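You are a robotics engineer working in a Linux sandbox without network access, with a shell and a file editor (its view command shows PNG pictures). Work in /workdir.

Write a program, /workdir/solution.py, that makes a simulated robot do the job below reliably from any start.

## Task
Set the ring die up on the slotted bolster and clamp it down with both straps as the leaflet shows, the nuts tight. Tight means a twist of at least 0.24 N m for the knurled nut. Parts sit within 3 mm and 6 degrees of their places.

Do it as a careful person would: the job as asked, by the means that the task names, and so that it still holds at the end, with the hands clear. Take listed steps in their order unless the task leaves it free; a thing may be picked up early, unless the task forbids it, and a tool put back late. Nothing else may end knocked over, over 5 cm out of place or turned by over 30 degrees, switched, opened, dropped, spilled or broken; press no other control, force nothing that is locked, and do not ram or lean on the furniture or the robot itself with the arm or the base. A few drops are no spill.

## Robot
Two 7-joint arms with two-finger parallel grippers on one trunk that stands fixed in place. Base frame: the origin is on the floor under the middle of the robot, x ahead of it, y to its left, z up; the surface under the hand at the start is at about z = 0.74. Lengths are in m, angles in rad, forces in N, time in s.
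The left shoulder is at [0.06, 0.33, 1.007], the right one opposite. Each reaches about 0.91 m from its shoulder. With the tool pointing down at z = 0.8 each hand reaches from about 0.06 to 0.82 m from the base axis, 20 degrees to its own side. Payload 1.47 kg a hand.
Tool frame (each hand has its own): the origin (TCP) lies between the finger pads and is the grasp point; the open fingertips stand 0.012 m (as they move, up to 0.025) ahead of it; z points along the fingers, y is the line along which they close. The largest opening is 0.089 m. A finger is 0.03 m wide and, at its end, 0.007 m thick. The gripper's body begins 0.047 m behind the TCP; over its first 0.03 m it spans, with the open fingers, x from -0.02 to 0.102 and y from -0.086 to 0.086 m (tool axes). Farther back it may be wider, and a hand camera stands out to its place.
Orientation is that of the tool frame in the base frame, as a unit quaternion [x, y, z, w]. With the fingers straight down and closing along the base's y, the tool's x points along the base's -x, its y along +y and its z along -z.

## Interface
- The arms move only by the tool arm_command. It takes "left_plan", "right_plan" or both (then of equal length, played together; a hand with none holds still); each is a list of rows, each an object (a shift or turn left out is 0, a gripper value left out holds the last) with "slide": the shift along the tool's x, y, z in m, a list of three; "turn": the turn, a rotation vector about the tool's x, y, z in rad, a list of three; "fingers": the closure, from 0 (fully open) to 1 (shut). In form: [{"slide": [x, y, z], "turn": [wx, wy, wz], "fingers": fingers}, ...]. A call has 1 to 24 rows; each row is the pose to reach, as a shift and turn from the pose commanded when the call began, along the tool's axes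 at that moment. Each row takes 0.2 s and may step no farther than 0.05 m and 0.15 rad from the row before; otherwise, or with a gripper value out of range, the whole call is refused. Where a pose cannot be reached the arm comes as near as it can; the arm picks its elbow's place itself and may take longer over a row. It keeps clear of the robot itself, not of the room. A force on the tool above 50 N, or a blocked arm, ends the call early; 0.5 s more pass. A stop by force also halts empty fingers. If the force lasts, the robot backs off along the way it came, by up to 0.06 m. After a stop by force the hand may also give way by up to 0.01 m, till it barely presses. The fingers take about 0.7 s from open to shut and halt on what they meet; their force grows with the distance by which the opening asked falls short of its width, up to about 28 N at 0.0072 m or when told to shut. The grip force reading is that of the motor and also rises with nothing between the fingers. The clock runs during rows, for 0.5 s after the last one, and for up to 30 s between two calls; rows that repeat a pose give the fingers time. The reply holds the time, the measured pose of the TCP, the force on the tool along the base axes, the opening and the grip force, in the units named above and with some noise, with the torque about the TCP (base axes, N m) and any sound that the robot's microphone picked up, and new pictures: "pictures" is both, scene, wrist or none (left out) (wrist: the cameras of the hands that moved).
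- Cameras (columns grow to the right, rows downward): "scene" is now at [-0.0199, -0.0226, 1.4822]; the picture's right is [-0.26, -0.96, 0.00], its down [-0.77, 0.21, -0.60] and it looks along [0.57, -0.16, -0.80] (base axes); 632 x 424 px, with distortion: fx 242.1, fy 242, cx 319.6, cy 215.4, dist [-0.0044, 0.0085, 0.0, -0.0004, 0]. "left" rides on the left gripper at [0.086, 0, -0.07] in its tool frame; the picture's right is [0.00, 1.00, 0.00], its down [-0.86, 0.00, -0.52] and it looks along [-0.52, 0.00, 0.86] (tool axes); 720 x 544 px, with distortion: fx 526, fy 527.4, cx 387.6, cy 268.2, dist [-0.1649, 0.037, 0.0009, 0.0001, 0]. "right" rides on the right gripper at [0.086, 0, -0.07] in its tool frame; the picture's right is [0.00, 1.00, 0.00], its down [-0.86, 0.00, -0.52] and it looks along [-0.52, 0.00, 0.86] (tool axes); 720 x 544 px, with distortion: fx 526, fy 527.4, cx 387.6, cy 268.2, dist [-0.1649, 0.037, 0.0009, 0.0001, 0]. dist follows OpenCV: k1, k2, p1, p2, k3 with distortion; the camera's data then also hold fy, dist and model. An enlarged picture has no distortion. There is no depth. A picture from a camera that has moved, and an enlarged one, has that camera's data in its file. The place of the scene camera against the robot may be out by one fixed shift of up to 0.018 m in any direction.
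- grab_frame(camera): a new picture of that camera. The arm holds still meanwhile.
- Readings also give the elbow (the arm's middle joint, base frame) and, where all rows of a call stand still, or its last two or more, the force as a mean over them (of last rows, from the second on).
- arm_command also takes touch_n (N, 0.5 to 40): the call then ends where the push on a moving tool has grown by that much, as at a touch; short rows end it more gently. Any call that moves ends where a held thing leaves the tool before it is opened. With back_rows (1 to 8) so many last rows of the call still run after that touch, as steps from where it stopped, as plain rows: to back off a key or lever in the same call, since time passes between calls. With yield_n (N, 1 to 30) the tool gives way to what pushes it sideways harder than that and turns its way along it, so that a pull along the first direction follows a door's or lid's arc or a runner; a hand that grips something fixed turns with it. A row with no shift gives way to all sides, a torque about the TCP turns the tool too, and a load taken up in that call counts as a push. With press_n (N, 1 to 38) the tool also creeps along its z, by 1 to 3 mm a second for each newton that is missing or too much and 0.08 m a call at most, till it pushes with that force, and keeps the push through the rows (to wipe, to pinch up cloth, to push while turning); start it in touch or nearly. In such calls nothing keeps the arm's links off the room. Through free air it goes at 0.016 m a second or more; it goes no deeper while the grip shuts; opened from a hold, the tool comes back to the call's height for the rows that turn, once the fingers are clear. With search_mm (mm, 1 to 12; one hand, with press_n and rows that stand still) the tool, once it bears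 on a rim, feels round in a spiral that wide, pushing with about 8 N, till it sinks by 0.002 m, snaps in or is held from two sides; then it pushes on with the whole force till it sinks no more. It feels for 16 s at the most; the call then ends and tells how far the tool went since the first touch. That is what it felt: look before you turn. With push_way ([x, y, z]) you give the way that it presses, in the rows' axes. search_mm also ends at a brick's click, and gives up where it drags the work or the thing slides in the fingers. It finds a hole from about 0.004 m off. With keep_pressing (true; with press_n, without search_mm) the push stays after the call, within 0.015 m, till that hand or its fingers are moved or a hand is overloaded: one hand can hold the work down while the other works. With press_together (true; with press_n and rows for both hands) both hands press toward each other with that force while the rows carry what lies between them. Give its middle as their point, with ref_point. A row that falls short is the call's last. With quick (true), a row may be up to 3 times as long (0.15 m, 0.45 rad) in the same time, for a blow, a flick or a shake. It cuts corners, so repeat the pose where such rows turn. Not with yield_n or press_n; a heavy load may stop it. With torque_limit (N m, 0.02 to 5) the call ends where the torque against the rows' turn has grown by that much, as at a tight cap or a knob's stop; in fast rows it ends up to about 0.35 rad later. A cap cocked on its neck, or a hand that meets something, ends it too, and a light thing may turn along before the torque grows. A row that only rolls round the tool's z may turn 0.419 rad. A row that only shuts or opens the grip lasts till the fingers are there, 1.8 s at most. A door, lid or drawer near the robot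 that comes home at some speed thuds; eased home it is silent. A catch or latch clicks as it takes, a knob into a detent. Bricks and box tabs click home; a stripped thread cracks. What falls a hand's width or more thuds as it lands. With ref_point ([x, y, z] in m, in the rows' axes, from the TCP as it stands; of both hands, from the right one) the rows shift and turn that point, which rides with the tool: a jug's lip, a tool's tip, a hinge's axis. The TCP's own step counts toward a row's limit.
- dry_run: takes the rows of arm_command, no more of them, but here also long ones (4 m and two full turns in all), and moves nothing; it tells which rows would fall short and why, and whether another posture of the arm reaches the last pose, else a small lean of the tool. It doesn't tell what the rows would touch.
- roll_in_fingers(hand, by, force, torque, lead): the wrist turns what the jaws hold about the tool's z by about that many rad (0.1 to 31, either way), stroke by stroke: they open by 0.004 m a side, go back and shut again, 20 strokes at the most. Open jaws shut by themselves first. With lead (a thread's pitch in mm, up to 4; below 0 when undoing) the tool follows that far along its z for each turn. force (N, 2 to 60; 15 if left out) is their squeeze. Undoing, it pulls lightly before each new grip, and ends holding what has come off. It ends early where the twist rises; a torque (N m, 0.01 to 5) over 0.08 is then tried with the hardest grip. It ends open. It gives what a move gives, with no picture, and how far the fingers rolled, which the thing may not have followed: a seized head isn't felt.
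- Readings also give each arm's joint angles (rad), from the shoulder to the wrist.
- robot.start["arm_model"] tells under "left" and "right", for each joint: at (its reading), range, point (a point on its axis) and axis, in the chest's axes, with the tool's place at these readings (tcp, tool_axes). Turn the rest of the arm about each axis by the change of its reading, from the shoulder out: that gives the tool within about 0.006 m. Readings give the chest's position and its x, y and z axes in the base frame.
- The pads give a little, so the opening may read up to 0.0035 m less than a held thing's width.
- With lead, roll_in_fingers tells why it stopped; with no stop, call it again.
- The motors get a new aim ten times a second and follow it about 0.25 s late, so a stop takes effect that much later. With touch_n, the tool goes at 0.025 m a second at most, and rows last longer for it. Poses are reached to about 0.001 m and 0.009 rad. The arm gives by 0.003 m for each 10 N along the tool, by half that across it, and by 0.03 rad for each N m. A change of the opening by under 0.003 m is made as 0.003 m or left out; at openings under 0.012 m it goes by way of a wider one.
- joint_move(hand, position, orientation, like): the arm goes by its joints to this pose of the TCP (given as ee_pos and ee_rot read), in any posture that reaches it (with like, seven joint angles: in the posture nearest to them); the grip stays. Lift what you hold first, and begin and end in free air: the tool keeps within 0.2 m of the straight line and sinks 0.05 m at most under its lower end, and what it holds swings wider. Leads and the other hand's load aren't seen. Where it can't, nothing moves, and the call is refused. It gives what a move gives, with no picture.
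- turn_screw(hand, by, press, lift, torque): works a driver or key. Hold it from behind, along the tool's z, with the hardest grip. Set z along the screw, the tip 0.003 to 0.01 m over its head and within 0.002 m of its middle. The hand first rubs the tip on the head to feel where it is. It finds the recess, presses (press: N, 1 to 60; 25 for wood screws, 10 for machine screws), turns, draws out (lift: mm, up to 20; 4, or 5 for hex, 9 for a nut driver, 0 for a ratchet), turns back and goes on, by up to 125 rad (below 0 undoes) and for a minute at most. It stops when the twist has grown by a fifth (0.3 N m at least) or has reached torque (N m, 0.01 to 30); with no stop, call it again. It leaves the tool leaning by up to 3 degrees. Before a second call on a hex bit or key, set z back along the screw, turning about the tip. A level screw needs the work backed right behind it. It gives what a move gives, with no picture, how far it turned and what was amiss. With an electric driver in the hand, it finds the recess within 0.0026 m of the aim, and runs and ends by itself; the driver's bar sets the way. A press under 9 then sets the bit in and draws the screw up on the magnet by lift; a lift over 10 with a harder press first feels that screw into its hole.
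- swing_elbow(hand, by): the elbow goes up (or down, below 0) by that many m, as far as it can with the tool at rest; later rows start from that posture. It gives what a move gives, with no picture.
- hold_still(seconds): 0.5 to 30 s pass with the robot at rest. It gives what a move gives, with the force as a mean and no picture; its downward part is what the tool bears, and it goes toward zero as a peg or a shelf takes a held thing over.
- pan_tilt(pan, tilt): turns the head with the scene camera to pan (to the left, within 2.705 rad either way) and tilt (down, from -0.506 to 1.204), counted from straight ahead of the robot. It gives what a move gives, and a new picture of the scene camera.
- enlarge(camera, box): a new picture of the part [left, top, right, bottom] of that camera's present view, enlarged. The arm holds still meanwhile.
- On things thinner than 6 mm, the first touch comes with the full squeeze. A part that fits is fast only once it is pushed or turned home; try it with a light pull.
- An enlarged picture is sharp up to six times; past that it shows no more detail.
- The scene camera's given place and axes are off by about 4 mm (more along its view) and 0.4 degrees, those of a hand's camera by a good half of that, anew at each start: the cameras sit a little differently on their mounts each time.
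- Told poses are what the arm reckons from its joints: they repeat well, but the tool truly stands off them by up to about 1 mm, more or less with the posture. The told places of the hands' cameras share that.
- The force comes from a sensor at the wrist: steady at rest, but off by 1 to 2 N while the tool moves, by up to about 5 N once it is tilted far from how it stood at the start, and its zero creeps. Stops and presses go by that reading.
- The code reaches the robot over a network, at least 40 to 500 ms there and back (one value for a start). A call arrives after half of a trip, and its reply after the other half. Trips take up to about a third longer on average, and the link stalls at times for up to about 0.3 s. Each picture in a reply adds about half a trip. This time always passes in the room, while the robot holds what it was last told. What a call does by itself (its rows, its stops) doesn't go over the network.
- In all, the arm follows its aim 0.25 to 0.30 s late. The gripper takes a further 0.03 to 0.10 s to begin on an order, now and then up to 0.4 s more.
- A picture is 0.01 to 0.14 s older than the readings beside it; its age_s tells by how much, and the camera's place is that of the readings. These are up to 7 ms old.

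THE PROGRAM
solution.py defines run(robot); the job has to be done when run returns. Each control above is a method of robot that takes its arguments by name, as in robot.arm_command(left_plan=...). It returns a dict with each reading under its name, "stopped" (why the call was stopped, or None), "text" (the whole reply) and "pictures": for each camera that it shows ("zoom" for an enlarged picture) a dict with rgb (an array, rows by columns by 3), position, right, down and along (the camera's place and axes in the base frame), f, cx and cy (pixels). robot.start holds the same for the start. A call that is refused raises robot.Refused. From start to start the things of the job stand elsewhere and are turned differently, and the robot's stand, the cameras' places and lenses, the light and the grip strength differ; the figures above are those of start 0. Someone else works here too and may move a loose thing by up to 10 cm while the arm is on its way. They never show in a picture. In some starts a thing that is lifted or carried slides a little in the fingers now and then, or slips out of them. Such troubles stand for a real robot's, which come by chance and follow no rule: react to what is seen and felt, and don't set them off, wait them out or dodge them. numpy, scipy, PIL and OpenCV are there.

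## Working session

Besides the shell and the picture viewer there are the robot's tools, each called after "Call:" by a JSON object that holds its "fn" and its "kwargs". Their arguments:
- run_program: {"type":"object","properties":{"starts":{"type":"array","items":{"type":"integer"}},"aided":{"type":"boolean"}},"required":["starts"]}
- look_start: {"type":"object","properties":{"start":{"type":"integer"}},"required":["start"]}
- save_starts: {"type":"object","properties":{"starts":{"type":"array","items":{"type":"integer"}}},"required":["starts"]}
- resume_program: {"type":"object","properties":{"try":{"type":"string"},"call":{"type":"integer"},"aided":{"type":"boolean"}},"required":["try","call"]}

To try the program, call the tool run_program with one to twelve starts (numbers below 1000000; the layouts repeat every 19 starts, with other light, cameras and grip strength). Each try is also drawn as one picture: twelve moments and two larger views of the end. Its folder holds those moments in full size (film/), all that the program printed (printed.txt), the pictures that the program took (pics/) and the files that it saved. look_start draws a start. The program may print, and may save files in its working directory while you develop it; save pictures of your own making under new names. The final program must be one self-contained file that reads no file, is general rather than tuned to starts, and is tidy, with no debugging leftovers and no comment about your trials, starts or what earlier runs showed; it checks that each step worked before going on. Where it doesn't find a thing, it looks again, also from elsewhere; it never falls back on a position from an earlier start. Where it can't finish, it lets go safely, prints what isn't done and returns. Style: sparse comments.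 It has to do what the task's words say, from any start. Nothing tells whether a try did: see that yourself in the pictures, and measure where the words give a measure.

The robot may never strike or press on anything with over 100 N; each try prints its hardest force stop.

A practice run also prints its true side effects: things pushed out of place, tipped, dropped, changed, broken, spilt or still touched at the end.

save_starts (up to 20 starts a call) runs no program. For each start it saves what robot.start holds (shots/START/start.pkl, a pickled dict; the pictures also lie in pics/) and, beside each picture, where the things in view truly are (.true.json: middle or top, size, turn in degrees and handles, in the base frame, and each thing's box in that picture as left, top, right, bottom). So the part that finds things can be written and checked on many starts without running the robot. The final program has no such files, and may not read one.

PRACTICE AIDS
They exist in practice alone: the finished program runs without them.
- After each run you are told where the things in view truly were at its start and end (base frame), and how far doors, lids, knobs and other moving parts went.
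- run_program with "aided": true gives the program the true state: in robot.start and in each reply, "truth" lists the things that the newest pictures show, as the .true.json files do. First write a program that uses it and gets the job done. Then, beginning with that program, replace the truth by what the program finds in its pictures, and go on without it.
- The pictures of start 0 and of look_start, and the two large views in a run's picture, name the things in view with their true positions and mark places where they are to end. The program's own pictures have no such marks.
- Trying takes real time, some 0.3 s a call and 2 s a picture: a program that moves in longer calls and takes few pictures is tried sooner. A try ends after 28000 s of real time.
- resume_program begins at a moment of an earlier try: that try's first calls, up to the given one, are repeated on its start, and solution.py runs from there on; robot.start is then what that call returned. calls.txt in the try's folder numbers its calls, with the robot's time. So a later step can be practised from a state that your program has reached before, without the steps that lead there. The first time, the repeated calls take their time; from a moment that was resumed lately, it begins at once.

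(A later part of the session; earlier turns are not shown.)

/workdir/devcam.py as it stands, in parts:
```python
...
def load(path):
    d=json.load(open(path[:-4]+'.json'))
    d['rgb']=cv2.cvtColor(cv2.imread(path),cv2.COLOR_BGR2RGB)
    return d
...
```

```bash
cd /workdir; sed -n 1,300p src/e_job.py
```

```text
# ---------------------------------------------------------------- grasps

# in mm: the width across the fingers (and the other way round), and the fingertips' height over the foot
WIDTH = {'bolt': 10, 'holder': 56, 'die': 30, 'heel': 36, 'strap': 30, 'washer': 26, 'nut': 34}
CROSSWISE = {'holder': 84, 'heel': 24, 'strap': 84}
TIPS = {'bolt': 45, 'holder': 4, 'die': 20, 'heel': 7, 'strap': 2.5, 'washer': 1.7, 'nut': 4}
SMALL_LEANS = [(0, 0, 0), (0, 0.2, 0), (0, -0.2, 0), (0, 0.35, 0), (0, -0.35, 0), (0.12, 0, 0), (-0.12, 0, 0)]
RIGHTING_LEANS = [(0, -0.56, 0), (0, 1.0, 0), (0, 1.1, 0)]

Grasp = namedtuple('Grasp', 'merit room pose spot width gap')


def stances(thing, any_way):
    """Hand poses that close on a thing: each with the spot it closes on, the width there and what speaks against it."""
    kind, tilted = thing.kind, not thing.upright
    period = (PI / 2 if kind in CROSSWISE else PI / 12) if any_way else SYMMETRY[kind] or PI / 12
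    turns = np.arange(0, 2 * PI - 0.01, period)
    offsets = (0, 0.02, -0.02) if any_way and CROSSWISE.get(kind, 0) > 60 else (0,)
    heights, sinks, leans = [TIPS[kind] * MM], (0,), SMALL_LEANS if any_way else SMALL_LEANS[:1]
    if tilted:
        turns += 0 if kind in CROSSWISE else np.arctan2(thing.pose[2, 1], thing.pose[2, 0])
        heights = (0.03, 0.043, 0.055) if kind == 'bolt' else (HEIGHT[kind] / 2, min(HEIGHT[kind], 0.0185))
        sinks, leans = (6 * MM, 2 * MM), SMALL_LEANS[:5] + RIGHTING_LEANS
    floor = thing.shape.bottom(thing.pose)
    for turn, offset, height, sink, lean in product(turns, offsets, heights, sinks, leans):
        spot = thing.pose @ level((offset, 0, height), turn)
        crosswise = kind in CROSSWISE and abs(np.sin(turn)) > 0.5
        if abs(spot[2, 1]) > 0.25 or (crosswise and offset):
            continue
        width = (CROSSWISE if crosswise else WIDTH)[kind] * MM
        tips = hand_pose(spot[:3, 3], np.arctan2(-spot[0, 1], spot[1, 1]))
        tips = tips @ frame((0.007 * np.sign(lean[1]) * (not tilted), 0, 0), lean) @ frame((0, 0, sink))
        dip = 0.0155 * abs(np.sin(lean[1])) + (width / 2 + 0.012) * abs(lean[0])
        pose = raised(tips, max(floor + 1.7 * MM + dip - tips[2, 3], 0)) @ frame((0, 0, -tip_depth(width)))
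        cost = 0.04 * abs(offset) + 6 * MM * (abs(lean[1]) + 4 * abs(lean[0])) + 0.02 * abs(spot[2, 1]) - 0.3 * sink
        yield pose, spot, width, cost


def can_stand(hold):
    """Whether the hand can lean far enough to set a thing that it holds so on its foot."""
    roll, lean, _ = lean_of(inverse(hold))
    return abs(roll) < 0.3 and -0.6 < lean < 1.15


def choose_grasp(arm, thing, bench, any_way=False, without=None):
    """The best way to take a thing: as its step needs it or, for moving it about, in any way."""
    cloud, clutter = (points[np.linalg.norm(points[:, :2] - thing.middle[:2], axis=1) < 0.2]
                      for points in (bench.cloud(thing, without), bench.clutter()))
    best = Grasp(-1, -1, None, None, 0, 0)
    for pose, spot, width, cost in stances(thing, any_way):
        if not (arm.reaches(pose) and arm.reaches(raised(pose, 0.07))):
            continue
        cost += 0.3 * MM * abs(arm.wrist(pose) - arm.wrist(arm.aim))
        hold = inverse(pose) @ thing.pose
        rights = not thing.upright and can_stand(hold)
        for gap in np.minimum(width + np.array([12, 8, 5]) * MM, OPEN):
            boxes, slack = hand_boxes(gap), (gap - width) / 2
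            room, free = clearance(pose, boxes, cloud), clearance(pose, boxes, clutter)
            merit = min(room, slack) + 0.1 * min(room, 0.01) + 0.5 * min(max(free, -3 * MM) - slack, 0) - cost
            if rights and min(room, free) > 2 * MM:
                merit += 0.012 + min(lowest(inverse(hold), boxes), 0) / 2
            if merit > best.merit:
                best = Grasp(merit, min(room, slack), pose, spot, width, gap)
    return best


def closed_on(tool, grasp, thing):
    """The thing's pose in the tool frame, once the fingers have squared and centred it."""
    spot = inverse(tool) @ grasp.spot
    squared = frame(spot[:3, 3] * (1, 0, 1), np.cross(spot[:3, 1], (0, -1, 0))) @ frame(turn=turn_of(spot))
    return squared @ inverse(grasp.spot) @ thing.pose


def free_spot(arm, bench):
    """The tool pose that sets the held thing on bare bench, if it can upright, with room round it for the hand."""
    thing, boxes = arm.thing, hand_boxes(arm.gap + 0.01)
    stands = can_stand(arm.hold)
    rest = np.eye(4) if stands else resting(thing.kind, turn_of(arm.tool @ arm.hold))
    cloud = np.vstack([bench.cloud(thing), bench.clutter()[::3]])
    room = bench.room(thing)[::6, ::6].ravel()
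    places = GRID[::6, ::6].reshape(-1, 2)
    need = np.linalg.norm(apply(rest, thing.shape.corners)[:, :2], axis=1).max() + (0.035 if stands else 0.07)
    cost = np.linalg.norm(places - arm.tool[:2, 3], axis=1) - 10 * np.minimum(room, need)
    for shoulder in (arm.shoulder, SHOULDERS['right']):
        cost += abs(np.linalg.norm(places - shoulder[:2], axis=1) - 0.47) > 0.19
    ways = []
    for index, yaw in product(np.argsort(cost)[:20], np.arange(24) * PI / 12):
        pose = level((*places[index], bench.z), yaw) @ rest @ inverse(arm.hold)
        pose = raised(pose, max(bench.z - lowest(pose, boxes), 0))
        tight = max(0.012 - clearance(pose, boxes, cloud), 0) if arm.reaches(pose) else 1
        ways.append((cost[index] + 0.02 * abs(arm.wrist(pose) - arm.wrist(arm.aim)) + 50 * tight, pose))
    return min(ways, key=lambda way: way[0])[1]


# ---------------------------------------------------------------- the job

# what goes where on the bolster, in the leaflet's order: kind, x and the foot's height (mm)
STEPS = [('bolt', SLOT, FLOOR), ('bolt', -SLOT, FLOOR), ('holder', 0, TOP), ('die', 0, TOP),
         ('heel', POCKET, TOP - 3), ('heel', -POCKET, TOP - 3), ('strap', SLOT, 46), ('strap', -SLOT, 46),
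         ('washer', SLOT, 58), ('washer', -SLOT, 58), ('nut', SLOT, 66), ('nut', -SLOT, 66)]
GUIDE = {'die': 'holder', 'strap': 'bolt', 'washer': 'bolt', 'nut': 'bolt'}
# in mm over its seat: where a thing meets the rim of its place, and where it may stop (the nut on its thread)
ENTRY = {'bolt': 20, 'holder': 12, 'die': 18, 'heel': 3, 'strap': 34, 'washer': 22, 'nut': 14}
SHORT = {'bolt': 1.5, 'holder': 2, 'die': 1.5, 'heel': 1.5, 'strap': 3, 'washer': 3.5, 'nut': 10.5}
PITCH, THREAD, BOLT_PLAY = 1.5 * MM, 9 * MM, 0.7 * MM
TORQUE, SWING = 0.37, 2.4
HIGH = 1.07
PARKED = {'left': hand_pose((0.25, 0.5, HIGH), -PI / 2), 'right': hand_pose((0.42, -0.42, HIGH), PI / 2)}
STATIONS = [hand_pose((0.52, y, HIGH), side * PI / 2) for y, side in ((-0.42, 1), (-0.12, 1), (-0.02, -1), (-0.25, -1))]
MORE_STATIONS = [hand_pose((x, y, 1.04), heading) for x, y, heading in (
    (0.42, -0.4, -PI / 2), (0.55, -0.45, 0), (0.55, -0.2, 0), (0.5, 0, 0), (0.42, 0.12, PI / 2), (0.38, -0.15, PI / 2))]


class Job:
    def __init__(self, robot):
        self.right, self.left = Arm(robot, 'right'), Arm(robot, 'left')
        self.bench = Bench()
        self.done = {}  # the steps that are done, each with its thing

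    # ------------------------------------------------------------ moving and looking

    def travel(self, arm, goal, gap=None):
        """Up, across and down to the goal, clear of all that stands on the bench."""
        bench = self.bench
        cloud, boxes = np.vstack([bench.cloud(arm.thing), bench.clutter()[::3]]), arm.boxes(gap)
        floor = bench.z + HEIGHT['bolt'] * ('bolt' in bench.missing())
        height = min(arm.aim[2, 3] + 0.03, goal[2, 3])
        for pose in [arm.aim] + arm.route(arm.aim, goal, 0.012):
            height += lift_needed(raised(pose, height - pose[2, 3]), boxes, cloud, floor, 12 * MM)
        goal = raised(goal, lift_needed(goal, boxes, cloud, bench.z, 10 * MM))
        ends = [raised(pose, max(height - pose[2, 3], 0)) for pose in (arm.aim, goal)]
        arm.go(*(arm.within(pose) for pose in (*ends, goal)), gap=gap)

    def hover(self, arm, pose, rise, back, gap=None):
        """Go to where the camera sees the spot of that tool pose almost straight on."""
        above = pose @ frame((0, 0, -rise))
        aside = above @ frame((-back, 0, 0))
        self.travel(arm, aside if arm.reaches(aside) else above, gap)

    def look(self, arm, wanted=None):
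        view = arm.look()
        if arm.thing is not None:
            arm.thing.pose = arm.tool @ arm.hold
        self.bench.review(view, arm.thing, wanted)
        return view

    def look_from(self, poses):
        for pose in poses:
            if self.right.reaches(self.right.within(pose)):
                self.travel(self.right, pose, OPEN)
                yield self.look(self.right)

    def round_about(self, place, rise):
        """Poses from which the right hand's camera sees a place from four sides."""
        heading = yaw_of(self.right.aim)
        return [hand_pose(place + (0, 0, rise), heading + turn) @ frame((rise / 2 - 0.05, 0, 0))
                for turn in (0, PI / 2, -PI / 2, PI)]

    def find(self, kind):
        """Look round till all things of a kind are known: first where one was lost, then all over the bench."""
        bench, views = self.bench, []
        if kind not in bench.missing():
            return
        places = [np.append(thing.middle[:2], bench.z) for thing in bench.lost if thing.kind == kind]
        for view in self.look_from((self.round_about(places[-1], 0.2) if places else []) + STATIONS + MORE_STATIONS):
            views.append(view)
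            if kind in bench.missing() and len(views) > 1:
                bench.track_down(kind, views)
            if kind not in bench.missing():
                return
        bench.adopt(bench.doubtful, 0.35)

    def survey(self):
        bench, views = self.bench, []
        for pose in STATIONS + MORE_STATIONS:
            self.travel(self.right, pose, OPEN)
            views.append(self.right.look())
            if len(views) >= len(STATIONS):
                bench.take_in(views)
                if bench.all('bolster'):
                    return views
        raise Trouble('the bolster was not found')

    def gauge(self, views):
        """Find the camera's seat on the right hand by sight, and the bolster's height by touch."""
        arm, bench, bolster = self.right, self.bench, self.bench.bolster
        views = [view for view in views if view.shows(apply(bolster.pose, bolster.shape.corners)).mean() > 0.5]
        for turn in (0, PI, PI / 2, -PI / 2):
            pose = hand_pose(apply(bolster.pose, (0, 0, 0.14)), yaw_of(bolster.pose) + turn) @ frame((-0.02, 0, 0))
            if arm.reaches(pose) and sum(view.eye[2] < 1.05 for view in views) < 2:
                self.travel(arm, pose)
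                views.append(arm.look())
        _, bolster.pose, support = calibrate(views, bolster.pose, 0.01, 0.01)
        if support < 0.5:
            raise Trouble('the bolster was not made out')
        gap = 0.02
        spot = hand_pose(apply(bolster.pose, (0, -0.035, TOP * MM + tip_depth(gap))), yaw_of(arm.aim))
        self.travel(arm, raised(spot, 0.03), gap)
        arm.go(raised(spot, 8 * MM))
        if not arm.feel(raised(spot, -7 * MM), 3, 0.004):
            raise Trouble('the bolster was not felt')
        bench.z = arm.tool[2, 3] - tip_depth(arm.gap) - TOP * MM
        arm.go(raised(spot, 0.03))
        for thing in bench.things:
            thing.pose[2, 3] = bench.z
        mount, bolster.pose, support = calibrate(views, bolster.pose, 0.01, 0.2 * MM)
        log('cal', bolster.pose[:3, 3] * 1e3, support, mount[:3, 3] * 1e3, turn_of(mount) * 1e3)  #dev
        if support < 0.5:
            raise Trouble('the bolster is not as high as it was felt')
        arm.mount, arm.gauged = mount, True

    def gauge_left(self):
        arm, bolster = self.left, self.bench.bolster
        place = bolster.pose[:3, 3] + (0, 0, 0.17)
        self.travel(arm, hand_pose(place - 0.08 * unit(place - arm.shoulder) * (1, 1, 0), PI / 2))
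        mount, _, support = calibrate([arm.look()], bolster.pose, 0.3 * MM, 0.3 * MM)
        log('cal left', support, mount[:3, 3] * 1e3, turn_of(mount) * 1e3)  #dev
        if support > 0.4:
            arm.mount, arm.gauged = mount, True

    # ------------------------------------------------------------ taking things

    def pick(self, arm, thing, any_way=False):
        kind, last = thing.kind, None
        for looks in range(4):
            grasp = choose_grasp(arm, thing, self.bench, any_way)
            if grasp.room < 0:
                raise Trouble(f'there is no room for the fingers at the {kind}')
            if looks == 3 or (looks and apart(last, grasp.pose) < 0.02 and angle(inverse(last) @ grasp.pose) < 0.3):
                break
            self.hover(arm, grasp.pose, 0.07, 0.035, grasp.gap)
            self.look(arm, thing)
            if thing not in self.bench.things:
                raise Trouble(f'the {kind} is not where it was')
            last = grasp.pose
        self.travel(arm, grasp.pose @ frame((0, 0, -0.065)), grasp.gap)
        if arm.feel(grasp.pose, 6, 0.02) and np.linalg.norm((arm.tool - grasp.pose)[:3, 3]) > 2 * MM:
            raise Trouble(f'the fingers met something at the {kind}')
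        arm.grip(0)
        log('grip', kind, 'room', grasp.room * 1e3, 'gap', arm.gap * 1e3, 'lean', lean_of(grasp.pose) * 10, arm.wrist(grasp.pose))  #dev
        if not -5 * MM < arm.gap - grasp.width < 2 * MM:
            raise Trouble(f'the {kind} is not between the fingers')
        arm.thing, arm.hold, arm.width = thing, closed_on(arm.tool, grasp, thing), arm.gap

    def in_hand(self, arm, view, hold, allowed):
        """How the picture shows the held thing in the tool frame, which must be near the given hold."""
        kind = arm.thing.kind
        spread = (3 * MM, 0.5 * MM, 0, 0, 0, 0.1 if kind == 'bolt' else 0.002)
        seen, support, _ = fit([view], arm.thing.shape, arm.tool @ hold, spread, 2 * MM, axes=arm.tool)
        seen = inverse(arm.tool) @ seen
        log(' in hand', (seen - hold)[:2, 3] * 1e3, turn_of(seen @ inverse(hold))[2] * 1e3, support, arm.gap * 1e3)  #dev
        if not arm.holds() or support < 0.4 or np.linalg.norm((seen - hold)[:3, 3]) > allowed:
            raise Trouble(f'the {kind} is not held as it should be')
        if kind == 'bolt':
            arm.hold[:3, :3] = seen[:3, :3]
        return seen

    def release(self, arm):
        thing, arm.thing = arm.thing, None
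        thing.pose, thing.views = arm.tool @ arm.hold, []
        arm.play([arm.tool], min(arm.gap + 0.01, OPEN))
        arm.go(arm.aim @ frame((0, 0, -0.07)))
        return thing

    def put_down(self, arm):
        bench, thing = self.bench, arm.thing
        goal = free_spot(arm, bench)
        for _ in range(3):
            self.hover(arm, goal, 0.07, 0.035)
            self.look(arm)
            foot = apply(goal @ arm.hold, thing.shape.corners)
            if clearance(goal, arm.boxes(arm.gap + 0.01), bench.cloud(thing)) > 5 * MM and bench.ground_at(foot).min() > 0:
                break
            goal = free_spot(arm, bench)
        self.travel(arm, raised(goal, 0.04))
        arm.feel(raised(goal, -8 * MM), 4, 0.01)
        log('put down', (arm.tool - goal)[:3, 3] * 1e3, 'lean', lean_of(goal) * 10, arm.wrist(goal))  #dev
        if not arm.holds():
            raise Trouble(f'the {thing.kind} has slipped out')
        self.release(arm)
        thing.pose = bench.settled(thing.kind, thing.pose, 0.03)
        self.look(arm, thing)

    def relay(self, thing):
        """Move a thing to a free spot with whichever hand takes it best; False where neither can."""
        ways = [(choose_grasp(arm, thing, self.bench, True), arm) for arm in (self.right, self.left)]
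        grasp, arm = max(ways, key=lambda way: way[0].merit - 1.5 * MM * (way[1] is self.left))
        log('relay', thing.kind, arm.hand, grasp.room * 1e3)  #dev
        if grasp.room < 1 * MM:
            return False
        if arm is self.left:
            self.travel(self.right, PARKED['right'])
            if not arm.gauged:
                self.gauge_left()
        self.pick(arm, thing, True)
        self.put_down(arm)
        if arm is self.left:
            self.travel(arm, PARKED['left'])
```

```bash
cd /workdir; sed -n 300,570p src/e_job.py; cat src/z_dev.py dropall.py lg.sh
```

```text
            self.travel(arm, PARKED['left'])
        return True

    def fetch(self, kind):
        """Take a loose thing of that kind in the right hand, moving it or its neighbours first where need be."""
        bench, arm = self.bench, self.right
        for _ in range(5):
            things = [thing for thing in bench.all(kind) if thing.loose]
            if not things:
                raise Trouble(f'no {kind} was found')
            thing = max(things, key=lambda thing: 1 if bench.astray(thing) else choose_grasp(arm, thing, bench).merit)
            if not bench.astray(thing) and choose_grasp(arm, thing, bench).room > 2 * MM:
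                return self.pick(arm, thing)
            if not (self.relay(thing) or any(self.relay(other) for other in self.in_the_way(thing))):
                break
            self.find(kind)
        raise Trouble(f'the {kind} cannot be taken')

    def in_the_way(self, thing):
        """The loose things near that one, first those whose going helps most."""
        near = [other for other in self.bench.things
                if other.loose and other is not thing and apart(other.pose, thing.pose) < 0.12]
        return sorted(near, key=lambda other: -max(choose_grasp(arm, thing, self.bench, True, other).merit
                                                   for arm in (self.right, self.left)))

    # ------------------------------------------------------------ setting things in

    def seat(self, step):
        kind, x, z = step
        return self.bench.bolster.pose @ frame(np.array([x, LINE, z]) * MM)

    def goal(self, arm, seat):
        """The tool pose that puts the held thing on that seat, with the least turn of the wrist."""
        period = SYMMETRY[arm.thing.kind]
        turns = np.arange(0, 2 * PI - 0.01, period) if period else yaw_of(arm.hold) + np.arange(4) * PI / 2
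        poses = [seat @ level((0, 0, 0), turn) @ inverse(arm.hold) for turn in turns]
        boards = self.bench.cloud(*self.bench.things)
        return min(poses, key=lambda pose: abs(arm.wrist(pose) - arm.wrist(arm.aim)) + 10 * (not arm.reaches(pose))
                   + 3 * (abs(arm.wrist(pose)) > 2.3) + 5 * (clearance(pose, arm.boxes(), boards) < 0.02))

    def locate(self, view, step):
        """The seat's pose as this picture has it: on the bolster, or on the part that guides the thing."""
        bench, bolster = self.bench, self.bench.bolster
        spread = (2 * MM, 2 * MM, 0.3 * MM, 0, 0, 0.005)
        seen, support, _ = fit([view], bolster.shape, bolster.pose, spread, 2 * MM, bench.bodies(bolster))
        if support < 0.5:
            self.right.gauged = bool(self.done)
            raise Trouble('the bolster is not where it was')
        bolster.pose = sighted(view, seen, 'bolster', bench.z)
        seat = self.seat(step)
        for guide in [guide for guide in bench.all(GUIDE.get(step[0])) if apart(guide.pose, seat) < 0.01]:
            seen, support, _ = fit([view], guide.shape, guide.pose, spread, 2 * MM, bench.bodies(guide))
            seen = sighted(view, seen, guide.kind, guide.pose[2, 3])
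            log(' guide', apply(inverse(bolster.pose), seen[:3, 3]) * 1e3, support)  #dev
            if support > 0.45 and apart(seen, seat) < 2.5 * MM:
                guide.pose[:2, 3] = seat[:2, 3] = seen[:2, 3]
        return seat

    def insert(self, arm, step):
        """Carry the held thing to its place, a bolt to the mouth of its slot, and let it down there."""
        kind, _, z = step
        entry = ENTRY[kind] * MM
        to_mouth = frame((0, (MOUTH - LINE) * MM * (kind == 'bolt'), 0))
        seen = self.in_hand(arm, arm.look(), arm.hold, 2.5 * MM)
        self.hover(arm, self.goal(arm, self.seat(step) @ to_mouth), max(entry + 0.03, 0.095 - z * MM), 0.045)
        view = self.look(arm)
        self.in_hand(arm, view, seen, 1.2 * MM)
        seat = self.locate(view, step)
        goal = self.goal(arm, seat @ to_mouth)
        arm.go(raised(goal, arm.aim[2, 3] - goal[2, 3]), raised(goal, entry + 5 * MM))
        self.lower(arm, goal, kind)
        return seat

    def lower(self, arm, goal, kind):
        """Down to the goal; where the thing lands on the rim, try the likeliest spot that is still untried."""
        entry, allowed = ENTRY[kind] * MM, SHORT[kind] * MM
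        spots = np.mgrid[-24:25, -24:25].reshape(2, -1).T * 0.1 * MM
        odds = np.exp(-0.5 * (np.linalg.norm(spots, axis=1) / (0.8 * MM)) ** 2)
        aim, lag, first = goal, np.zeros(2), []
        for _ in range(4 if kind == 'die' else 10):
            if kind != 'die' or self.wring(arm, raised(aim, entry)):
                arm.feel(raised(aim, -3 * MM), 4.5, 0.008, first)
            if allowed < (arm.tool - goal)[2, 3] < entry - 5 * MM:
                log(' rub', (arm.tool - goal)[:3, 3] * 1e3, arm.reading('force'))  #dev
                arm.feel(raised(aim, -3 * MM), 9, 0.008)
            *tried, rest = (arm.tool - goal)[:3, 3]
            log(' down', (arm.tool - goal)[:3, 3] * 1e3, (aim - goal)[:2, 3] * 1e3, arm.reading('force'), arm.gap * 1e3)  #dev
            if rest < allowed and arm.holds():
                return
            if not arm.holds() or rest < entry - 5 * MM:
                break
            odds *= 1 - 0.9 * np.exp(-(np.linalg.norm(spots - tried, axis=1) / (0.45 * MM)) ** 4)
            lag += 0.5 * ((arm.tool - aim)[:2, 3] - lag)
            aim = shifted(goal, (*spots[odds.argmax()] - lag, 0))
            if kind == 'die':
                arm.go(raised(arm.tool, 6 * MM), raised(aim, entry + 4 * MM))
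            else:
                first = [raised(arm.aim, 3 * MM)] + [raised(aim, rest + up * MM) for up in (4, 4, 2.5, 1, 0, -1, -2, -3)]
        raise Trouble(f'the {kind} did not go in')

    def wring(self, arm, rim):
        """Set the die lightly on its bore and twist it to and fro till it sinks; a harder push would cant it."""
        arm.play([raised(rim, up * MM) for up in (2, 1, 0, -1, -2, -2.6, -2.6)])
        for turn, push in ((0.4, 3.5), (-0.4, 4), (0.4, 4.5), (-0.4, 5), (0.4, 5)):
            log(' wring', (arm.tool - rim)[:3, 3] * 1e3, arm.reading('force'))  #dev
            if not 0.9 * MM < (rim - arm.tool)[2, 3] < 3.2 * MM:
                break
            end = raised(rim, -push * MM) @ level((0, 0, 0), turn)
            arm.play(arm.route(arm.aim, end, 0.03) + [end])
        return (rim - arm.tool)[2, 3] > 3.2 * MM

    def slide(self, arm, seat):
        """Draw the held bolt along its slot to the end."""
        along = seat[:3, 1]
        for _ in range(4):
            rest = (seat - arm.tool @ arm.hold)[:3, 3] @ along
            if rest < 0.8 * MM:
                break
            arm.go(shifted(raised(arm.tool, 0.4 * MM), -MM * along))
            arm.feel(shifted(arm.aim, (rest + 4 * MM) * along), 6, 0.015)
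            log(' slid', (inverse(seat) @ arm.tool @ arm.hold)[:3, 3] * 1e3, arm.reading('force'))  #dev

    def tighten(self, arm, seat):
        """Run the nut down its thread, stroke by stroke round the bolt's axis, till it is tight."""
        top = shifted(arm.tool, (*(seat - arm.tool @ arm.hold)[:2, 3], 0))[:3, 3]
        needed = 2 * PI * np.clip((arm.tool @ arm.hold - seat)[2, 3] + BOLT_PLAY, 0, THREAD) / PITCH
        gap, turned, slowly = arm.width + 0.012, 0.0, False
        # Gripped along the slot, the nut draws the bolt back to the slot's end.
        along_slot = wrap(arm.bearing(top) - yaw_of(seat) + SWING - PI / 2, PI) + PI / 2 - SWING

        def pose(wrist):
            return hand_pose(top - (0, 0, PITCH * min(turned, needed) / (2 * PI)), arm.bearing(top) - wrist)

        for stroke in range(18):
            start = arm.wrist(arm.tool)
            slowly |= turned > needed - 3.2
            if stroke:
                fresh = along_slot if slowly else -SWING
                arm.grip(gap)
                arm.roll(pose(start), fresh - start, 0.4, gap)
                arm.grip(0)
                start = fresh
            if not arm.holds():
                break
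            if slowly:
                arm.roll(pose(start), SWING - start, 0.12, 0, torque_limit=TORQUE)
            else:
                arm.roll(raised(pose(start), -BOLT_PLAY), min(SWING - start, needed - 3 - turned), 0.4, 0,
                         torque_limit=TORQUE / 2)
            turned += arm.wrist(arm.tool) - start
            log(' stroke', turned, needed, slowly, arm.stopped_by('torque'), arm.reading('force'), arm.gap * 1e3)  #dev
            if slowly and arm.stopped_by('torque'):
                arm.roll(arm.aim, 0.3, 0.02, 0, torque_limit=TORQUE)
                log(' again', arm.stopped_by('torque'), arm.reading('moment'))  #dev
                if arm.stopped_by('torque'):
                    return
            slowly |= arm.stopped_by('torque') and stroke > 0
        raise Trouble('the nut did not come tight')

    def sits(self, views, thing, seat):
        """Whether the pictures show the thing on its seat; it takes two to tell its height and tilt."""
        free = len(views) > 1
        spread = (3 * MM, 3 * MM, 3 * MM * free, 0.1 * free, 0.1 * free, 0.1 * bool(SYMMETRY[thing.kind]))
        seen, support, _ = fit(views, thing.shape, seat, spread, 3 * MM, self.bench.bodies(thing))
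        off = inverse(seat) @ seen
        log(' sits', thing.kind, off[:3, 3] * 1e3, np.degrees(turn_of(off)), support)  #dev
        return support > 0.45 and np.linalg.norm(off[:3, 3]) < (2.9 if free else 2.3) * MM and angle(off) < 0.09

    def begun(self, step):
        """A bolt that is in its slot already, or a nut that is on its thread."""
        for thing in self.bench.all(step[0]):
            x, y, z = (inverse(self.seat(step)) @ thing.pose)[:3, 3] / MM
            if thing.kind in ('bolt', 'nut') and thing.loose and thing.upright and \
                    abs(x) < 4 and -60 < y < 4 and -5 < z < 12:
                return thing

    def set_up(self, step):
        arm, kind = self.right, step[0]
        if not arm.gauged:
            self.gauge(self.survey())
        self.find(kind)
        if thing := self.begun(step):
            self.pick(arm, thing)
            seat = self.seat(step)
        else:
            self.fetch(kind)
            seat = self.insert(arm, step)
        if kind == 'bolt':
            self.slide(arm, seat)
        if kind == 'nut':
            self.tighten(arm, seat)
        thing, seat = self.release(arm), self.seat(step)
        thing.seated = True
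        views = [self.look(arm)]
        more = self.look_from(self.round_about(seat[:3, 3], 0.12)[1:])
        while not self.sits(views, thing, seat):
            if (view := next(more, None)) is None:
                self.bench.forget(thing)
                raise Trouble(f'the {kind} does not sit right')
            views.append(view)
        thing.pose, self.done[step] = seat, thing

    # ------------------------------------------------------------ the whole

    def recover(self):
        """Get both hands empty and clear after a step that went wrong."""
        for arm in (self.left, self.right):
            if arm.holds():
                arm.feel(raised(arm.aim, 0.045), 15, 0.025)
            if arm.holds() and not arm.stopped_by('force'):
                self.put_down(arm)
            elif arm.thing is not None or arm.tool[2, 3] < self.bench.z + 0.2:
                if arm.thing is not None:
                    thing, arm.thing = arm.thing, None
                    pose = arm.tool @ arm.hold
                    way = (thing.pose - pose)[:3, 3]
                    thing.pose = shifted(pose, unit(way) * min(np.linalg.norm(way), 0.05))
                    self.bench.forget(thing)
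                arm.play([arm.tool], min(arm.gap + 0.012, OPEN) if arm.gap > 3 * MM else None)
                arm.go(arm.within(arm.aim @ frame((0, 0, -0.07))))
            if arm is self.left and apart(arm.tool, PARKED['left']) > 0.02:
                self.travel(arm, PARKED['left'])

    def persist(self, action, *details):
        for attempt in range(8):
            try:
                if attempt:
                    self.recover()
                return action(*details)
            except Trouble as trouble:
                log('TROUBLE', trouble)  #dev
                last = trouble
        raise last

    def inspect(self):
        """Look the finished set-up over, and strike what has shifted from the steps that are done."""
        views = list(self.look_from(self.round_about(self.bench.bolster.pose[:3, 3], 0.2)[:3]))
        for step, thing in list(self.done.items()):
            if thing.kind in ('die', 'strap', 'nut') and not self.sits(views, thing, self.seat(step)):
                del self.done[step]

    def work(self):
        self.left.jump(PARKED['left'])
        self.right.jump(STATIONS[0])
        self.finish()  #dev

    def finish(self):  #dev
        for step in STEPS:
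            if step in self.done: continue  #dev
            checkpoint(self, STEPS.index(step))  #dev
            self.persist(self.set_up, step)
        self.persist(self.inspect)
        log('DONE' if len(self.done) == 12 else 'DONE BUT SHIFTED')  #dev

    def leave(self):
        self.recover()
        self.travel(self.right, PARKED['right'])


def run(robot):
    job = Job(robot)
    for action in (job.work, lambda: job.persist(job.leave)):
        try:
            action()
        except Trouble as trouble:
            print(f'Stopped: {trouble}.')
    undone = [f'{"right" if x > 0 else "left"} {kind}' if x else kind
              for kind, x, z in STEPS if (kind, x, z) not in job.done]
    print('Not done: ' + ', '.join(undone) + '.' if undone else 'The die is set up and clamped.')


import json, pickle, io, sys, time as _time, traceback as _tb
np.set_printoptions(suppress=True, linewidth=200)
_calls = [0, 0]
_log = []
_RESUME = None
def log(*items):
    out = ' '.join(str(np.round(np.asarray(i, float), 1)) if isinstance(i, (np.ndarray, list)) else '%.2f' % i if isinstance(i, (float, np.floating)) else str(i) for i in items)
    _log.append(f'{_calls[0]} p{_calls[1]} {out}')
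    try:
        open('log.txt', 'w').write('\n'.join(_log) + '\n')
    except OSError:
        pass
    if out.startswith(('DONE',)):
        print(_log[-1][:110])
_trace = []
_armed, _job, _dropped, _DROP, _SEED, _rng = [False], [None], set(), {}, 0, None
_insert = Job.insert
def _hooked(self, arm, step):
    _job[0] = self
    _armed[0] = step not in _dropped and _rng.random() < _DROP.get(step[0], 0)
    _dropped.add(step)
    try:
        return _insert(self, arm, step)
    finally:
        _armed[0] = False
Job.insert = _hooked
class _Robot:
    def __init__(self, robot):
        self._r, self.start, self.Refused = robot, robot.start, robot.Refused
    def __getattr__(self, name):
        f = getattr(self._r, name)
        def g(*a, **k):
            _calls[0] += 1
            drop = _armed[0] and name == 'arm_command' and 'pictures' not in k
            if drop:
                _armed[0] = False
                rows = k['right_plan']
                at = int(_rng.integers(2, len(rows)))
                rows[at]['fingers'] = max(0, 1 - (_job[0].right.gap + 0.012) / OPEN)
                k['right_plan'] = rows[:at + 2]
                log('DROP', _job[0].right.thing.kind, at, len(rows))
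            r = f(*a, **k)
            if drop:
                r['stopped'] = 'the held thing left the tool'
            if r.get('pictures') and 'truth' in r:
                open('truth.txt', 'a').write(json.dumps([_calls[1] + 1, [[t['name'], t['centre'], t['yaw'], t['tilt']] for t in r['truth'] if 'centre' in t and 'yaw' in t and 'tilt' in t]]) + '\n')
            _calls[1] += len(r.get('pictures') or {})
            h = k.get('hand') or ('left' if 'left_plan' in k else 'right')
            if h + '_ee_pos' in r:
                opts = {n: v for n, v in k.items() if not n.endswith('plan') and n not in ('position', 'orientation', 'like', 'hand')}
                _trace.append(f"{_calls[0]} p{_calls[1]} t={r['time']:.0f} {name} {h} {opts} pos={np.round(np.array(r[h + '_ee_pos']) * 1e3, 1)} rot={np.round(r[h + '_ee_rot'], 3)} F={r[h + '_force']} M={r[h + '_moment']} gap={r[h + '_finger_gap'] * 1e3:.1f} grip={r[h + '_finger_force']} {r['stopped'] or ''} {[(n, r[n]) for n in r if 'sound' in n or 'heard' in n]}")
                open('trace.txt', 'w').write('\n'.join(_trace) + '\n')
            return r
        return g
class _P(pickle.Pickler):
    def persistent_id(self, o):
        if isinstance(o, _Robot): return ('robot',)
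        if isinstance(o, type) and globals().get(o.__name__) is o and o.__module__ == __name__: return ('class', o.__name__)
        if isinstance(o, Shape):
            for k, s in SHAPES.items():
                if s is o: return ('shape', k)
        if isinstance(o, dict) and 'pictures' in o and 'text' in o: return ('reply',)
def _load(path, robot):
    class U(pickle.Unpickler):
        def persistent_load(self, pid):
            return robot if pid[0] == 'robot' else robot.start if pid[0] == 'reply' else globals()[pid[1]] if pid[0] == 'class' else SHAPES[pid[1]]
    return U(open(path, 'rb')).load()
def checkpoint(job, tag):
    import gzip
    b = io.BytesIO(); _P(b).dump((job, tag, list(_calls)))
    open(f'state_{_calls[0]}.pkl', 'wb').write(b.getvalue())
_run = run
def run(robot):
    t = _time.time()
    r = _Robot(robot)
    globals()['_rng'] = np.random.default_rng([_SEED, int(abs(sum(robot.start['right_ee_pos'])) * 1e4)])
    try:
        if _RESUME:
            job, tag, calls = _load(_RESUME, r)
            _calls[:] = calls
            _experiment(job, tag) if '_experiment' in globals() else job.finish()
        else:
            _run(r)
    except Exception:
        log('CRASH', _tb.format_exc())
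        print(_tb.format_exc()[-400:])
    log('real time', _time.time() - t, 'cpu', _time.process_time())
_DROP = {'bolt': 0.8, 'holder': 0.5, 'die': 1, 'heel': 0.7, 'strap': 0.5, 'washer': 0.5, 'nut': 0.5}
_SEED = 1
#!/bin/bash
# lg.sh RUN : the interesting lines of a log
grep -v -E "^[0-9]+ p[0-9]+ (see| in hand| stroke| guide| slid| again|cal)" runs/$1/log.txt | grep -v -E " down \[[^]]*\] \[0. 0.\]" | grep -v -E "grip .*lean \[ ?-?0\. +-?0\. +-?0\. ?\]" | sed -e 's/the right arm //; s/  */ /g' | cut -c1-${2:-110}
```

```bash
cd /workdir; cat devlib.py; cat pp.py; cat /tmp/t2.py; ls runs; ls runs/023_start0 | head -50
```

```text
import glob, json, os, sys, re
import numpy as np, cv2
def source():
    return ''.join(open(f).read() for f in sorted(glob.glob('/workdir/src/*.py')))
exec(compile(source(),'sol','exec'))
NAMES={'die holder':'holder','ring die':'die','tee bolt':'bolt','heel block':'heel','clamp strap':'strap','thick washer':'washer','knurled nut':'nut','slotted bolster':'bolster'}
def loadpic(path):
    d=json.load(open(path[:-4]+'.json'))
    d['rgb']=cv2.cvtColor(cv2.imread(path),cv2.COLOR_BGR2RGB)
    return d
a_=np.arcsin(0.5173)
CAM=np.eye(4); CAM[:3,:3]=np.array([[0,1,0],[-np.cos(a_),0,-np.sin(a_)],[-np.sin(a_),0,np.cos(a_)]]).T; CAM[:3,3]=(0.0858,0,-0.0707)
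def loadview(path,gap=0.089,mount=np.eye(4)):
    d=loadpic(path)
    T=frame(d['position']); T[:3,:3]=np.array([d['right'],d['down'],d['along']]).T
    v=View(d,T@inverse(CAM),gap,mount); v.rgb=d['rgb']; return v
def rundir(s):
    return [d for d in sorted(glob.glob(f'/workdir/runs/00[567]_start{s}'))][0]
def survey(s):
    d=rundir(s)
    views=[loadview(f) for f in sorted(glob.glob(d+'/pics/*_right.png'))[1:]]
    truth=json.load(open(d+'/truth.json'))
    parts=[]
    for t in truth:
        if t['name'] in NAMES:
            parts.append((NAMES[t['name']],level((*t['centre'][:2],0.74),np.radians(t['yaw']))))
    return views,parts,truth
def draw(im,view,shape,pose,col=(0,255,0),k=1,covers=()):
    P,_=shape.seen_from(apply(inverse(pose),view.eye)); W=apply(pose,P)
    for u in view.project(W[view.shows(W,covers)]):
        cv2.circle(im,tuple(((u+0.5)*k*8-4).astype(int)),6,col,-1,cv2.LINE_AA,3)
    return im
class _Fake: start=None
def state(run, call=None):
    fs=sorted(glob.glob(f'/workdir/runs/{run}/state_*.pkl'),key=lambda f:int(re.findall(r'(\d+)\.pkl',f)[0]))
    if call is not None: fs=[f for f in fs if int(re.findall(r'(\d+)\.pkl',f)[0])<=call]
    return _load(fs[-1],_Fake)[0]
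def picfiles(run):
    return [f for f in sorted(glob.glob(f'/workdir/runs/{run}/pics/*.png'), key=lambda f: int(os.path.basename(f).split('_')[0])) if not os.path.basename(f).startswith('000')]
def traceline(run,p):
    for l in open(f'/workdir/runs/{run}/trace.txt'):
        if l.split()[1]==f'p{p}': return l
def runview(run,p,job=None,path=None):
    l=traceline(run,p)
    job=job or state(run,int(l.split()[0]))
    g=lambda k:np.array(re.findall(k+r'=\[([^\]]*)\]',l)[0].split(),float)
    path=path or picfiles(run)[p-1]
    arm=job.left if path.endswith('left.png') else job.right
    gap=float(re.findall(r'gap=([\d.]+)',l)[0])*MM
    v=loadview(path,gap,arm.mount); v.tool[:3,3]=g('pos')*MM
    return v
"""pp.py RUN out cols scale [crop x0,y0,x1,y1] p1 p2 ... : montage of the p-th pictures of a run"""
import sys, glob, os
from PIL import Image, ImageDraw
run, out, cols, scale = sys.argv[1], sys.argv[2], int(sys.argv[3]), float(sys.argv[4])
rest = sys.argv[5:]
crop = None
if ',' in rest[0]: crop = tuple(map(int, rest[0].split(','))); rest = rest[1:]
files = [f for f in sorted(glob.glob(f'runs/{run}/pics/*.png'), key=lambda f: int(os.path.basename(f).split('_')[0])) if not os.path.basename(f).startswith('000')]
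ims = []
for p in rest:
    im = Image.open(files[int(p) - 1 if int(p) > 0 else int(p)]).convert('RGB')
    if crop: im = im.crop(crop)
    im = im.resize((int(im.width * scale), int(im.height * scale)), Image.LANCZOS)
    ImageDraw.Draw(im).text((4, 4), f'p{p}', fill=(255, 0, 0))
    ims.append(im)
w, h = ims[0].size
M = Image.new('RGB', (w * cols, h * ((len(ims) + cols - 1) // cols)))
for i, im in enumerate(ims): M.paste(im, (i % cols * w, i // cols * h))
M.save(out)
import sys; sys.path.insert(0,'/workdir')
from devlib import *
import time
# offline smoke test on the fallen bolt of 020_start18
views,parts,truth=survey(18)
b=Bench(); t=time.time(); b.take_in(views); print('take_in',time.time()-t,b.missing())
mount=frame((-0.5e-3,0.6e-3,2.8e-3),(0.6e-3,1.4e-3,-0.5e-3)); b.z=0.7406
fs=picfiles('020_start18')
bolt=min(b.all('bolt'),key=lambda t:apart(t.pose,frame((0.521,0.168,0)))); b.forget(bolt)
vs=[loadview(fs[p-1],0.089,mount) for p in (20,21,22)]
t=time.time(); b.track_down('bolt',vs); print('track',time.time()-t); print(open("log.txt").read())
th=b.all('bolt')[-1]
ims=[draw(v.rgb.copy(),v,th.shape,th.pose) for v in vs[1:]]
cv2.imwrite('dbg/a.png',np.hstack(ims)[...,::-1])
class R: start={'stopped':None,'right_ee_pos':[.5,0,1],'right_ee_rot':[0,1,0,0],'right_finger_gap':.089,'left_ee_pos':[.5,0,1],'left_ee_rot':[0,1,0,0],'left_finger_gap':.089}
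for hand in ('right','left'):
    arm=Arm(R,hand); t=time.time(); g=choose_grasp(arm,th,b,True); print(hand,time.time()-t,g.merit,g.room,lean_of(g.pose),arm.wrist(g.pose),g.pose[:3,3])
    arm.thing,arm.hold,arm.tool=th,closed_on(g.pose,g,th),g.pose; arm.gap=0.01
    print(np.abs(arm.hold-inverse(g.pose)@th.pose).max(),can_stand(arm.hold))
    t=time.time(); p=free_spot(arm,b); print(time.time()-t,p[:3,3],lean_of(p),arm.wrist(p))
002_start0
003_start14
004_start14
005_start0
005_start1
006_start10
006_start2
006_start3
006_start4
006_start5
006_start6
006_start7
006_start8
006_start9
007_start11
007_start12
007_start13
007_start14
007_start15
007_start16
007_start17
007_start18
008_start0
009_start1
010_start1
011_start1
012_start1
013_start1
014_start1
015_start1
016_start1
017_start1
018_start0
018_start3
018_start4
018_start5
019_start4
020_start10
020_start11
020_start12
020_start13
020_start14
020_start15
020_start18
020_start2
020_start6
020_start7
020_start8
020_start9
021_start4
022_start4
023_start0
023_start1
023_start16
023_start17
023_start3
023_start6
calls.txt
film
film.png
log.txt
pics
printed.txt
solution.py
state_2.pkl
state_60.pkl
trace.txt
truth.txt
```

```bash
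cd /workdir; ./lg.sh 023_start0 140 | head -40; echo; sed -n '60,125p' runs/023_start0/trace.txt | sed -e 's/arm_command right//; s/  */ /g; s/M=\[[^]]*\]//' | cut -c1-170 | tail -48
```

```text
27 p8 DROP bolt 6 9
27 p8 TROUBLE the held thing left the tool
27 p8 lost bolt [ 505.3 -260.8 810.3]
31 p9 found bolt [ 579. -338.9 749. ] [-3.6 -9.3 -0.9] 0.53
31 p9 relay bolt right 6.00
37 p10 grip bolt room 6.00 gap 9.60 lean [ 0. -5.6 0. ] 1.87
42 p11 put down [ 0.3 -0.2 0.4] lean [ 0. 10.8 -0. ] -0.91
60 p16 sits bolt [-0.2 0.3 0. ] [0. 0. 0.1] 0.90
60 p16 relay bolt right 6.00
61 p16 TROUBLE fell short
63 p16 TROUBLE fell short
65 p16 TROUBLE fell short
67 p16 TROUBLE fell short
67 p16 relay bolt right 6.00
68 p16 TROUBLE fell short
68 p16 relay bolt right 6.00
69 p16 TROUBLE fell short
69 p16 relay bolt right 6.00
70 p16 TROUBLE fell short
72 p16 TROUBLE fell short
73 p16 TROUBLE fell short
74 p16 TROUBLE fell short
75 p16 TROUBLE fell short
76 p16 TROUBLE fell short
77 p16 TROUBLE fell short
78 p16 TROUBLE fell short
79 p16 TROUBLE fell short
80 p16 TROUBLE fell short
80 p16 real time 216.59 cpu 18.79

60 p16 t=152 {'pictures': 'wrist'} pos=[ 599. -232.9 888.1] rot=[ 0.7 0.714 -0.002 -0.001] F=[0.2, 0.1, -0.1]  gap=19.5 grip=0.0 []
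61 p16 t=154 {} pos=[ 605.2 -188.8 886.2] rot=[ 0.707 0.707 0.012 -0.012] F=[0.6, 0.3, 0.0]  gap=22.4 grip=0.0 []
62 p16 t=155 {} pos=[ 605.3 -188.9 886.3] rot=[ 0.707 0.707 0.012 -0.012] F=[0.2, 0.2, -0.2]  gap=34.6 grip=0.1 []
63 p16 t=156 {} pos=[ 604.2 -191.2 912.2] rot=[ 0.709 0.705 0.02 -0.008] F=[0.1, 0.1, 0.3]  gap=34.6 grip=0.1 []
64 p16 t=157 {} pos=[ 604.2 -191.1 912.3] rot=[ 0.708 0.706 0.02 -0.008] F=[0.1, 0.1, 0.0]  gap=46.4 grip=0.0 []
65 p16 t=158 {} pos=[ 600.4 -191.5 936.7] rot=[ 0.706 0.708 0.025 -0.005] F=[0.1, 0.4, 0.1]  gap=46.4 grip=0.0 []
66 p16 t=159 {} pos=[ 600.5 -190.8 936.1] rot=[ 0.706 0.707 0.025 -0.004] F=[0.2, 0.4, -0.1]  gap=58.2 grip=0.0 []
67 p16 t=161 {} pos=[ 600.5 -192.8 950.1] rot=[ 0.706 0.708 0.032 -0.002] F=[0.2, 0.4, 0.7]  gap=58.2 grip=0.0 []
68 p16 t=162 {} pos=[ 600.5 -183.6 946.6] rot=[ 0.707 0.706 0.035 -0.003] F=[-0.4, -0.1, 0.0]  gap=21.8 grip=0.1 []
69 p16 t=164 {} pos=[ 600.7 -173.5 942.8] rot=[ 0.711 0.702 0.04 -0.004] F=[0.0, 0.0, 0.0]  gap=21.8 grip=0.0 []
70 p16 t=166 {} pos=[ 601. -164.6 939.7] rot=[ 0.714 0.699 0.045 -0.006] F=[0.1, 0.0, 0.1]  gap=21.8 grip=0.0 []
71 p16 t=167 {} pos=[ 601. -164.5 939.8] rot=[ 0.713 0.7 0.045 -0.006] F=[0.2, 0.1, 0.1]  gap=33.6 grip=0.1 []
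72 p16 t=168 {} pos=[ 598.3 -166.6 954.5] rot=[ 0.713 0.699 0.047 -0.002] F=[0.5, 0.1, 0.0]  gap=33.6 grip=0.0 []
73 p16 t=169 {} pos=[ 597.1 -166.2 961.7] rot=[ 0.713 0.699 0.05 -0.001] F=[0.0, 0.6, 0.4]  gap=33.6 grip=0.0 []
74 p16 t=170 {} pos=[ 595.6 -167.5 971.5] rot=[ 0.713 0.699 0.054 -0.001] F=[-0.3, -0.3, 0.3]  gap=33.6 grip=0.1 []
75 p16 t=171 {} pos=[ 595.3 -168.4 983.6] rot=[0.716 0.695 0.06 0.002] F=[0.0, 0.1, -0.1]  gap=33.6 grip=0.0 []
76 p16 t=172 {} pos=[ 593. -168.9 992.7] rot=[0.713 0.698 0.062 0.004] F=[0.2, 0.3, -0.3]  gap=33.6 grip=0.1 []
77 p16 t=172 {} pos=[ 591.1 -169.6 1002.4] rot=[0.712 0.699 0.065 0.007] F=[0.1, 0.1, 0.3]  gap=33.6 grip=0.1 []
78 p16 t=173 {} pos=[ 589.6 -169.2 1005.9] rot=[0.713 0.698 0.066 0.006] F=[0.0, 0.3, 0.0]  gap=33.6 grip=0.1 []
79 p16 t=174 {} pos=[ 588.7 -171.3 1017.4] rot=[0.715 0.695 0.074 0.01 ] F=[0.2, 0.4, 0.5]  gap=33.6 grip=0.1 []
80 p16 t=175 {} pos=[ 586.6 -171.6 1025.8] rot=[0.715 0.695 0.077 0.01 ] F=[0.1, 0.3, -0.3]  gap=33.6 grip=0.1 []
```

```bash
cd /workdir; head -c 1500 runs/023_start0/calls.txt; echo; tail -c 1200 runs/023_start0/calls.txt; python3 - <<'E'
import pickle
s=pickle.load(open('shots/0/start.pkl','rb'))
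for j in s['arm_model']['right']['joints'] if 'joints' in s['arm_model']['right'] else s['arm_model']['right'].items(): print(j)
print({k:v for k,v in s['arm_model']['right'].items() if k!='joints'})
E
```

```text
1 2.8 s joint_move
2 8.5 s joint_move
3 10.4 s arm_command
4 11.2 s arm_command
5 14.4 s arm_command
6 15.2 s arm_command
7 20.5 s arm_command
8 23.1 s arm_command
9 24.0 s arm_command
10 27.0 s arm_command
11 27.8 s arm_command
12 43.7 s arm_command
13 44.6 s arm_command
14 50.1 s arm_command
15 52.8 s arm_command
16 53.6 s arm_command
17 56.3 s arm_command
18 57.4 s arm_command
19 60.0 s arm_command
20 61.1 s arm_command
21 64.0 s arm_command
22 64.8 s arm_command
23 66.9 s arm_command
24 70.9 s arm_command
25 72.0 s arm_command
26 72.9 s arm_command
27 75.4 s arm_command
28 76.5 s arm_command
29 77.8 s arm_command
30 80.3 s arm_command
31 81.1 s arm_command
32 88.3 s arm_command
33 90.9 s arm_command
34 91.8 s arm_command
35 94.0 s arm_command
36 98.1 s arm_command
37 99.2 s arm_command
38 104.7 s arm_command
39 107.5 s arm_command
40 108.4 s arm_command
41 110.8 s arm_command
42 115.9 s arm_command
43 117.0 s arm_command
44 118.3 s arm_command
45 119.1 s arm_command
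46 122.6 s arm_command
47 123.5 s arm_command
48 125.6 s arm_command
49 129.7 s arm_command
50 130.7 s arm_command
51 131.6 s arm_command
52 135.0 s arm_command
53 135.9 s arm_command
54 138.0 s arm_command
55 142.4 s arm_command
56 143.5 s arm_command
57 147.9 s arm_command
58 149.3 s arm_command
59 150.6 s arm_command
60 151.5 s arm_command
61 154.0 s arm_command
62 155.1 s arm_command
63 156.1 s arm_command
64 157.2 s arm_command
65 158.2 s arm_command
66 159.3 s arm_command
67 160.6 s arm_command
68 162.5 
 arm_command
29 77.8 s arm_command
30 80.3 s arm_command
31 81.1 s arm_command
32 88.3 s arm_command
33 90.9 s arm_command
34 91.8 s arm_command
35 94.0 s arm_command
36 98.1 s arm_command
37 99.2 s arm_command
38 104.7 s arm_command
39 107.5 s arm_command
40 108.4 s arm_command
41 110.8 s arm_command
42 115.9 s arm_command
43 117.0 s arm_command
44 118.3 s arm_command
45 119.1 s arm_command
46 122.6 s arm_command
47 123.5 s arm_command
48 125.6 s arm_command
49 129.7 s arm_command
50 130.7 s arm_command
51 131.6 s arm_command
52 135.0 s arm_command
53 135.9 s arm_command
54 138.0 s arm_command
55 142.4 s arm_command
56 143.5 s arm_command
57 147.9 s arm_command
58 149.3 s arm_command
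59 150.6 s arm_command
60 151.5 s arm_command
61 154.0 s arm_command
62 155.1 s arm_command
63 156.1 s arm_command
64 157.2 s arm_command
65 158.2 s arm_command
66 159.3 s arm_command
67 160.6 s arm_command
68 162.5 s arm_command
69 164.1 s arm_command
70 165.7 s arm_command
71 166.8 s arm_command
72 167.7 s arm_command
73 168.6 s arm_command
74 169.5 s arm_command
75 170.6 s arm_command
76 171.6 s arm_command
77 172.5 s arm_command
78 173.4 s arm_command
79 174.3 s arm_command
80 175.2 s arm_command
('at', [-1.1198, -0.34784, 0.63198, 2.01882, 0.20473, 1.41005, 2.59094])
('range', [[-3.05433, 3.05433], [-2.02458, 2.05949], [-3.05433, 3.05433], [-0.05236, 3.15905], [-3.05433, 3.05433], [-1.65806, 3.10669], [-3.05433, 3.05433]])
('point', [[0.06, -0.33, 0.0], [0.06, -0.33, 0.0], [0.0165, -0.2401, 0.2755], [0.0617, -0.2624, 0.2899], [0.3685, -0.4321, 0.3102], [0.3685, -0.4321, 0.3102], [0.4334, -0.4719, 0.2133]])
('axis', [[0.0, 0.0, 1.0], [0.9, 0.4359, 0.0], [-0.1486, 0.3068, 0.9401], [0.4841, 0.8515, -0.2014], [0.8416, -0.5161, -0.1593], [0.5227, 0.8525, -0.0007], [0.0002, -0.001, -1.0]])
('slides', [False, False, False, False, False, False, False])
('tcp', [0.4334, -0.472, 0.0635])
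('tool_axes', [[-1.0, -0.0007, -0.0002], [-0.0007, 1.0, -0.001], [0.0002, -0.001, -1.0]])
{'at': [-1.1198, -0.34784, 0.63198, 2.01882, 0.20473, 1.41005, 2.59094], 'range': [[-3.05433, 3.05433], [-2.02458, 2.05949], [-3.05433, 3.05433], [-0.05236, 3.15905], [-3.05433, 3.05433], [-1.65806, 3.10669], [-3.05433, 3.05433]], 'point': [[0.06, -0.33, 0.0], [0.06, -0.33, 0.0], [0.0165, -0.2401, 0.2755], [0.0617, -0.2624, 0.2899], [0.3685, -0.4321, 0.3102], [0.3685, -0.4321, 0.3102], [0.4334, -0.4719, 0.2133]], 'axis': [[0.0, 0.0, 1.0], [0.9, 0.4359, 0.0], [-0.1486, 0.3068, 0.9401], [0.4841, 0.8515, -0.2014], [0.8416, -0.5161, -0.1593], [0.5227, 0.8525, -0.0007], [0.0002, -0.001, -1.0]], 'slides': [False, False, False, False, False, False, False], 'tcp': [0.4334, -0.472, 0.0635], 'tool_axes': [[-1.0, -0.0007, -0.0002], [-0.0007, 1.0, -0.001], [0.0002, -0.001, -1.0]]}
```

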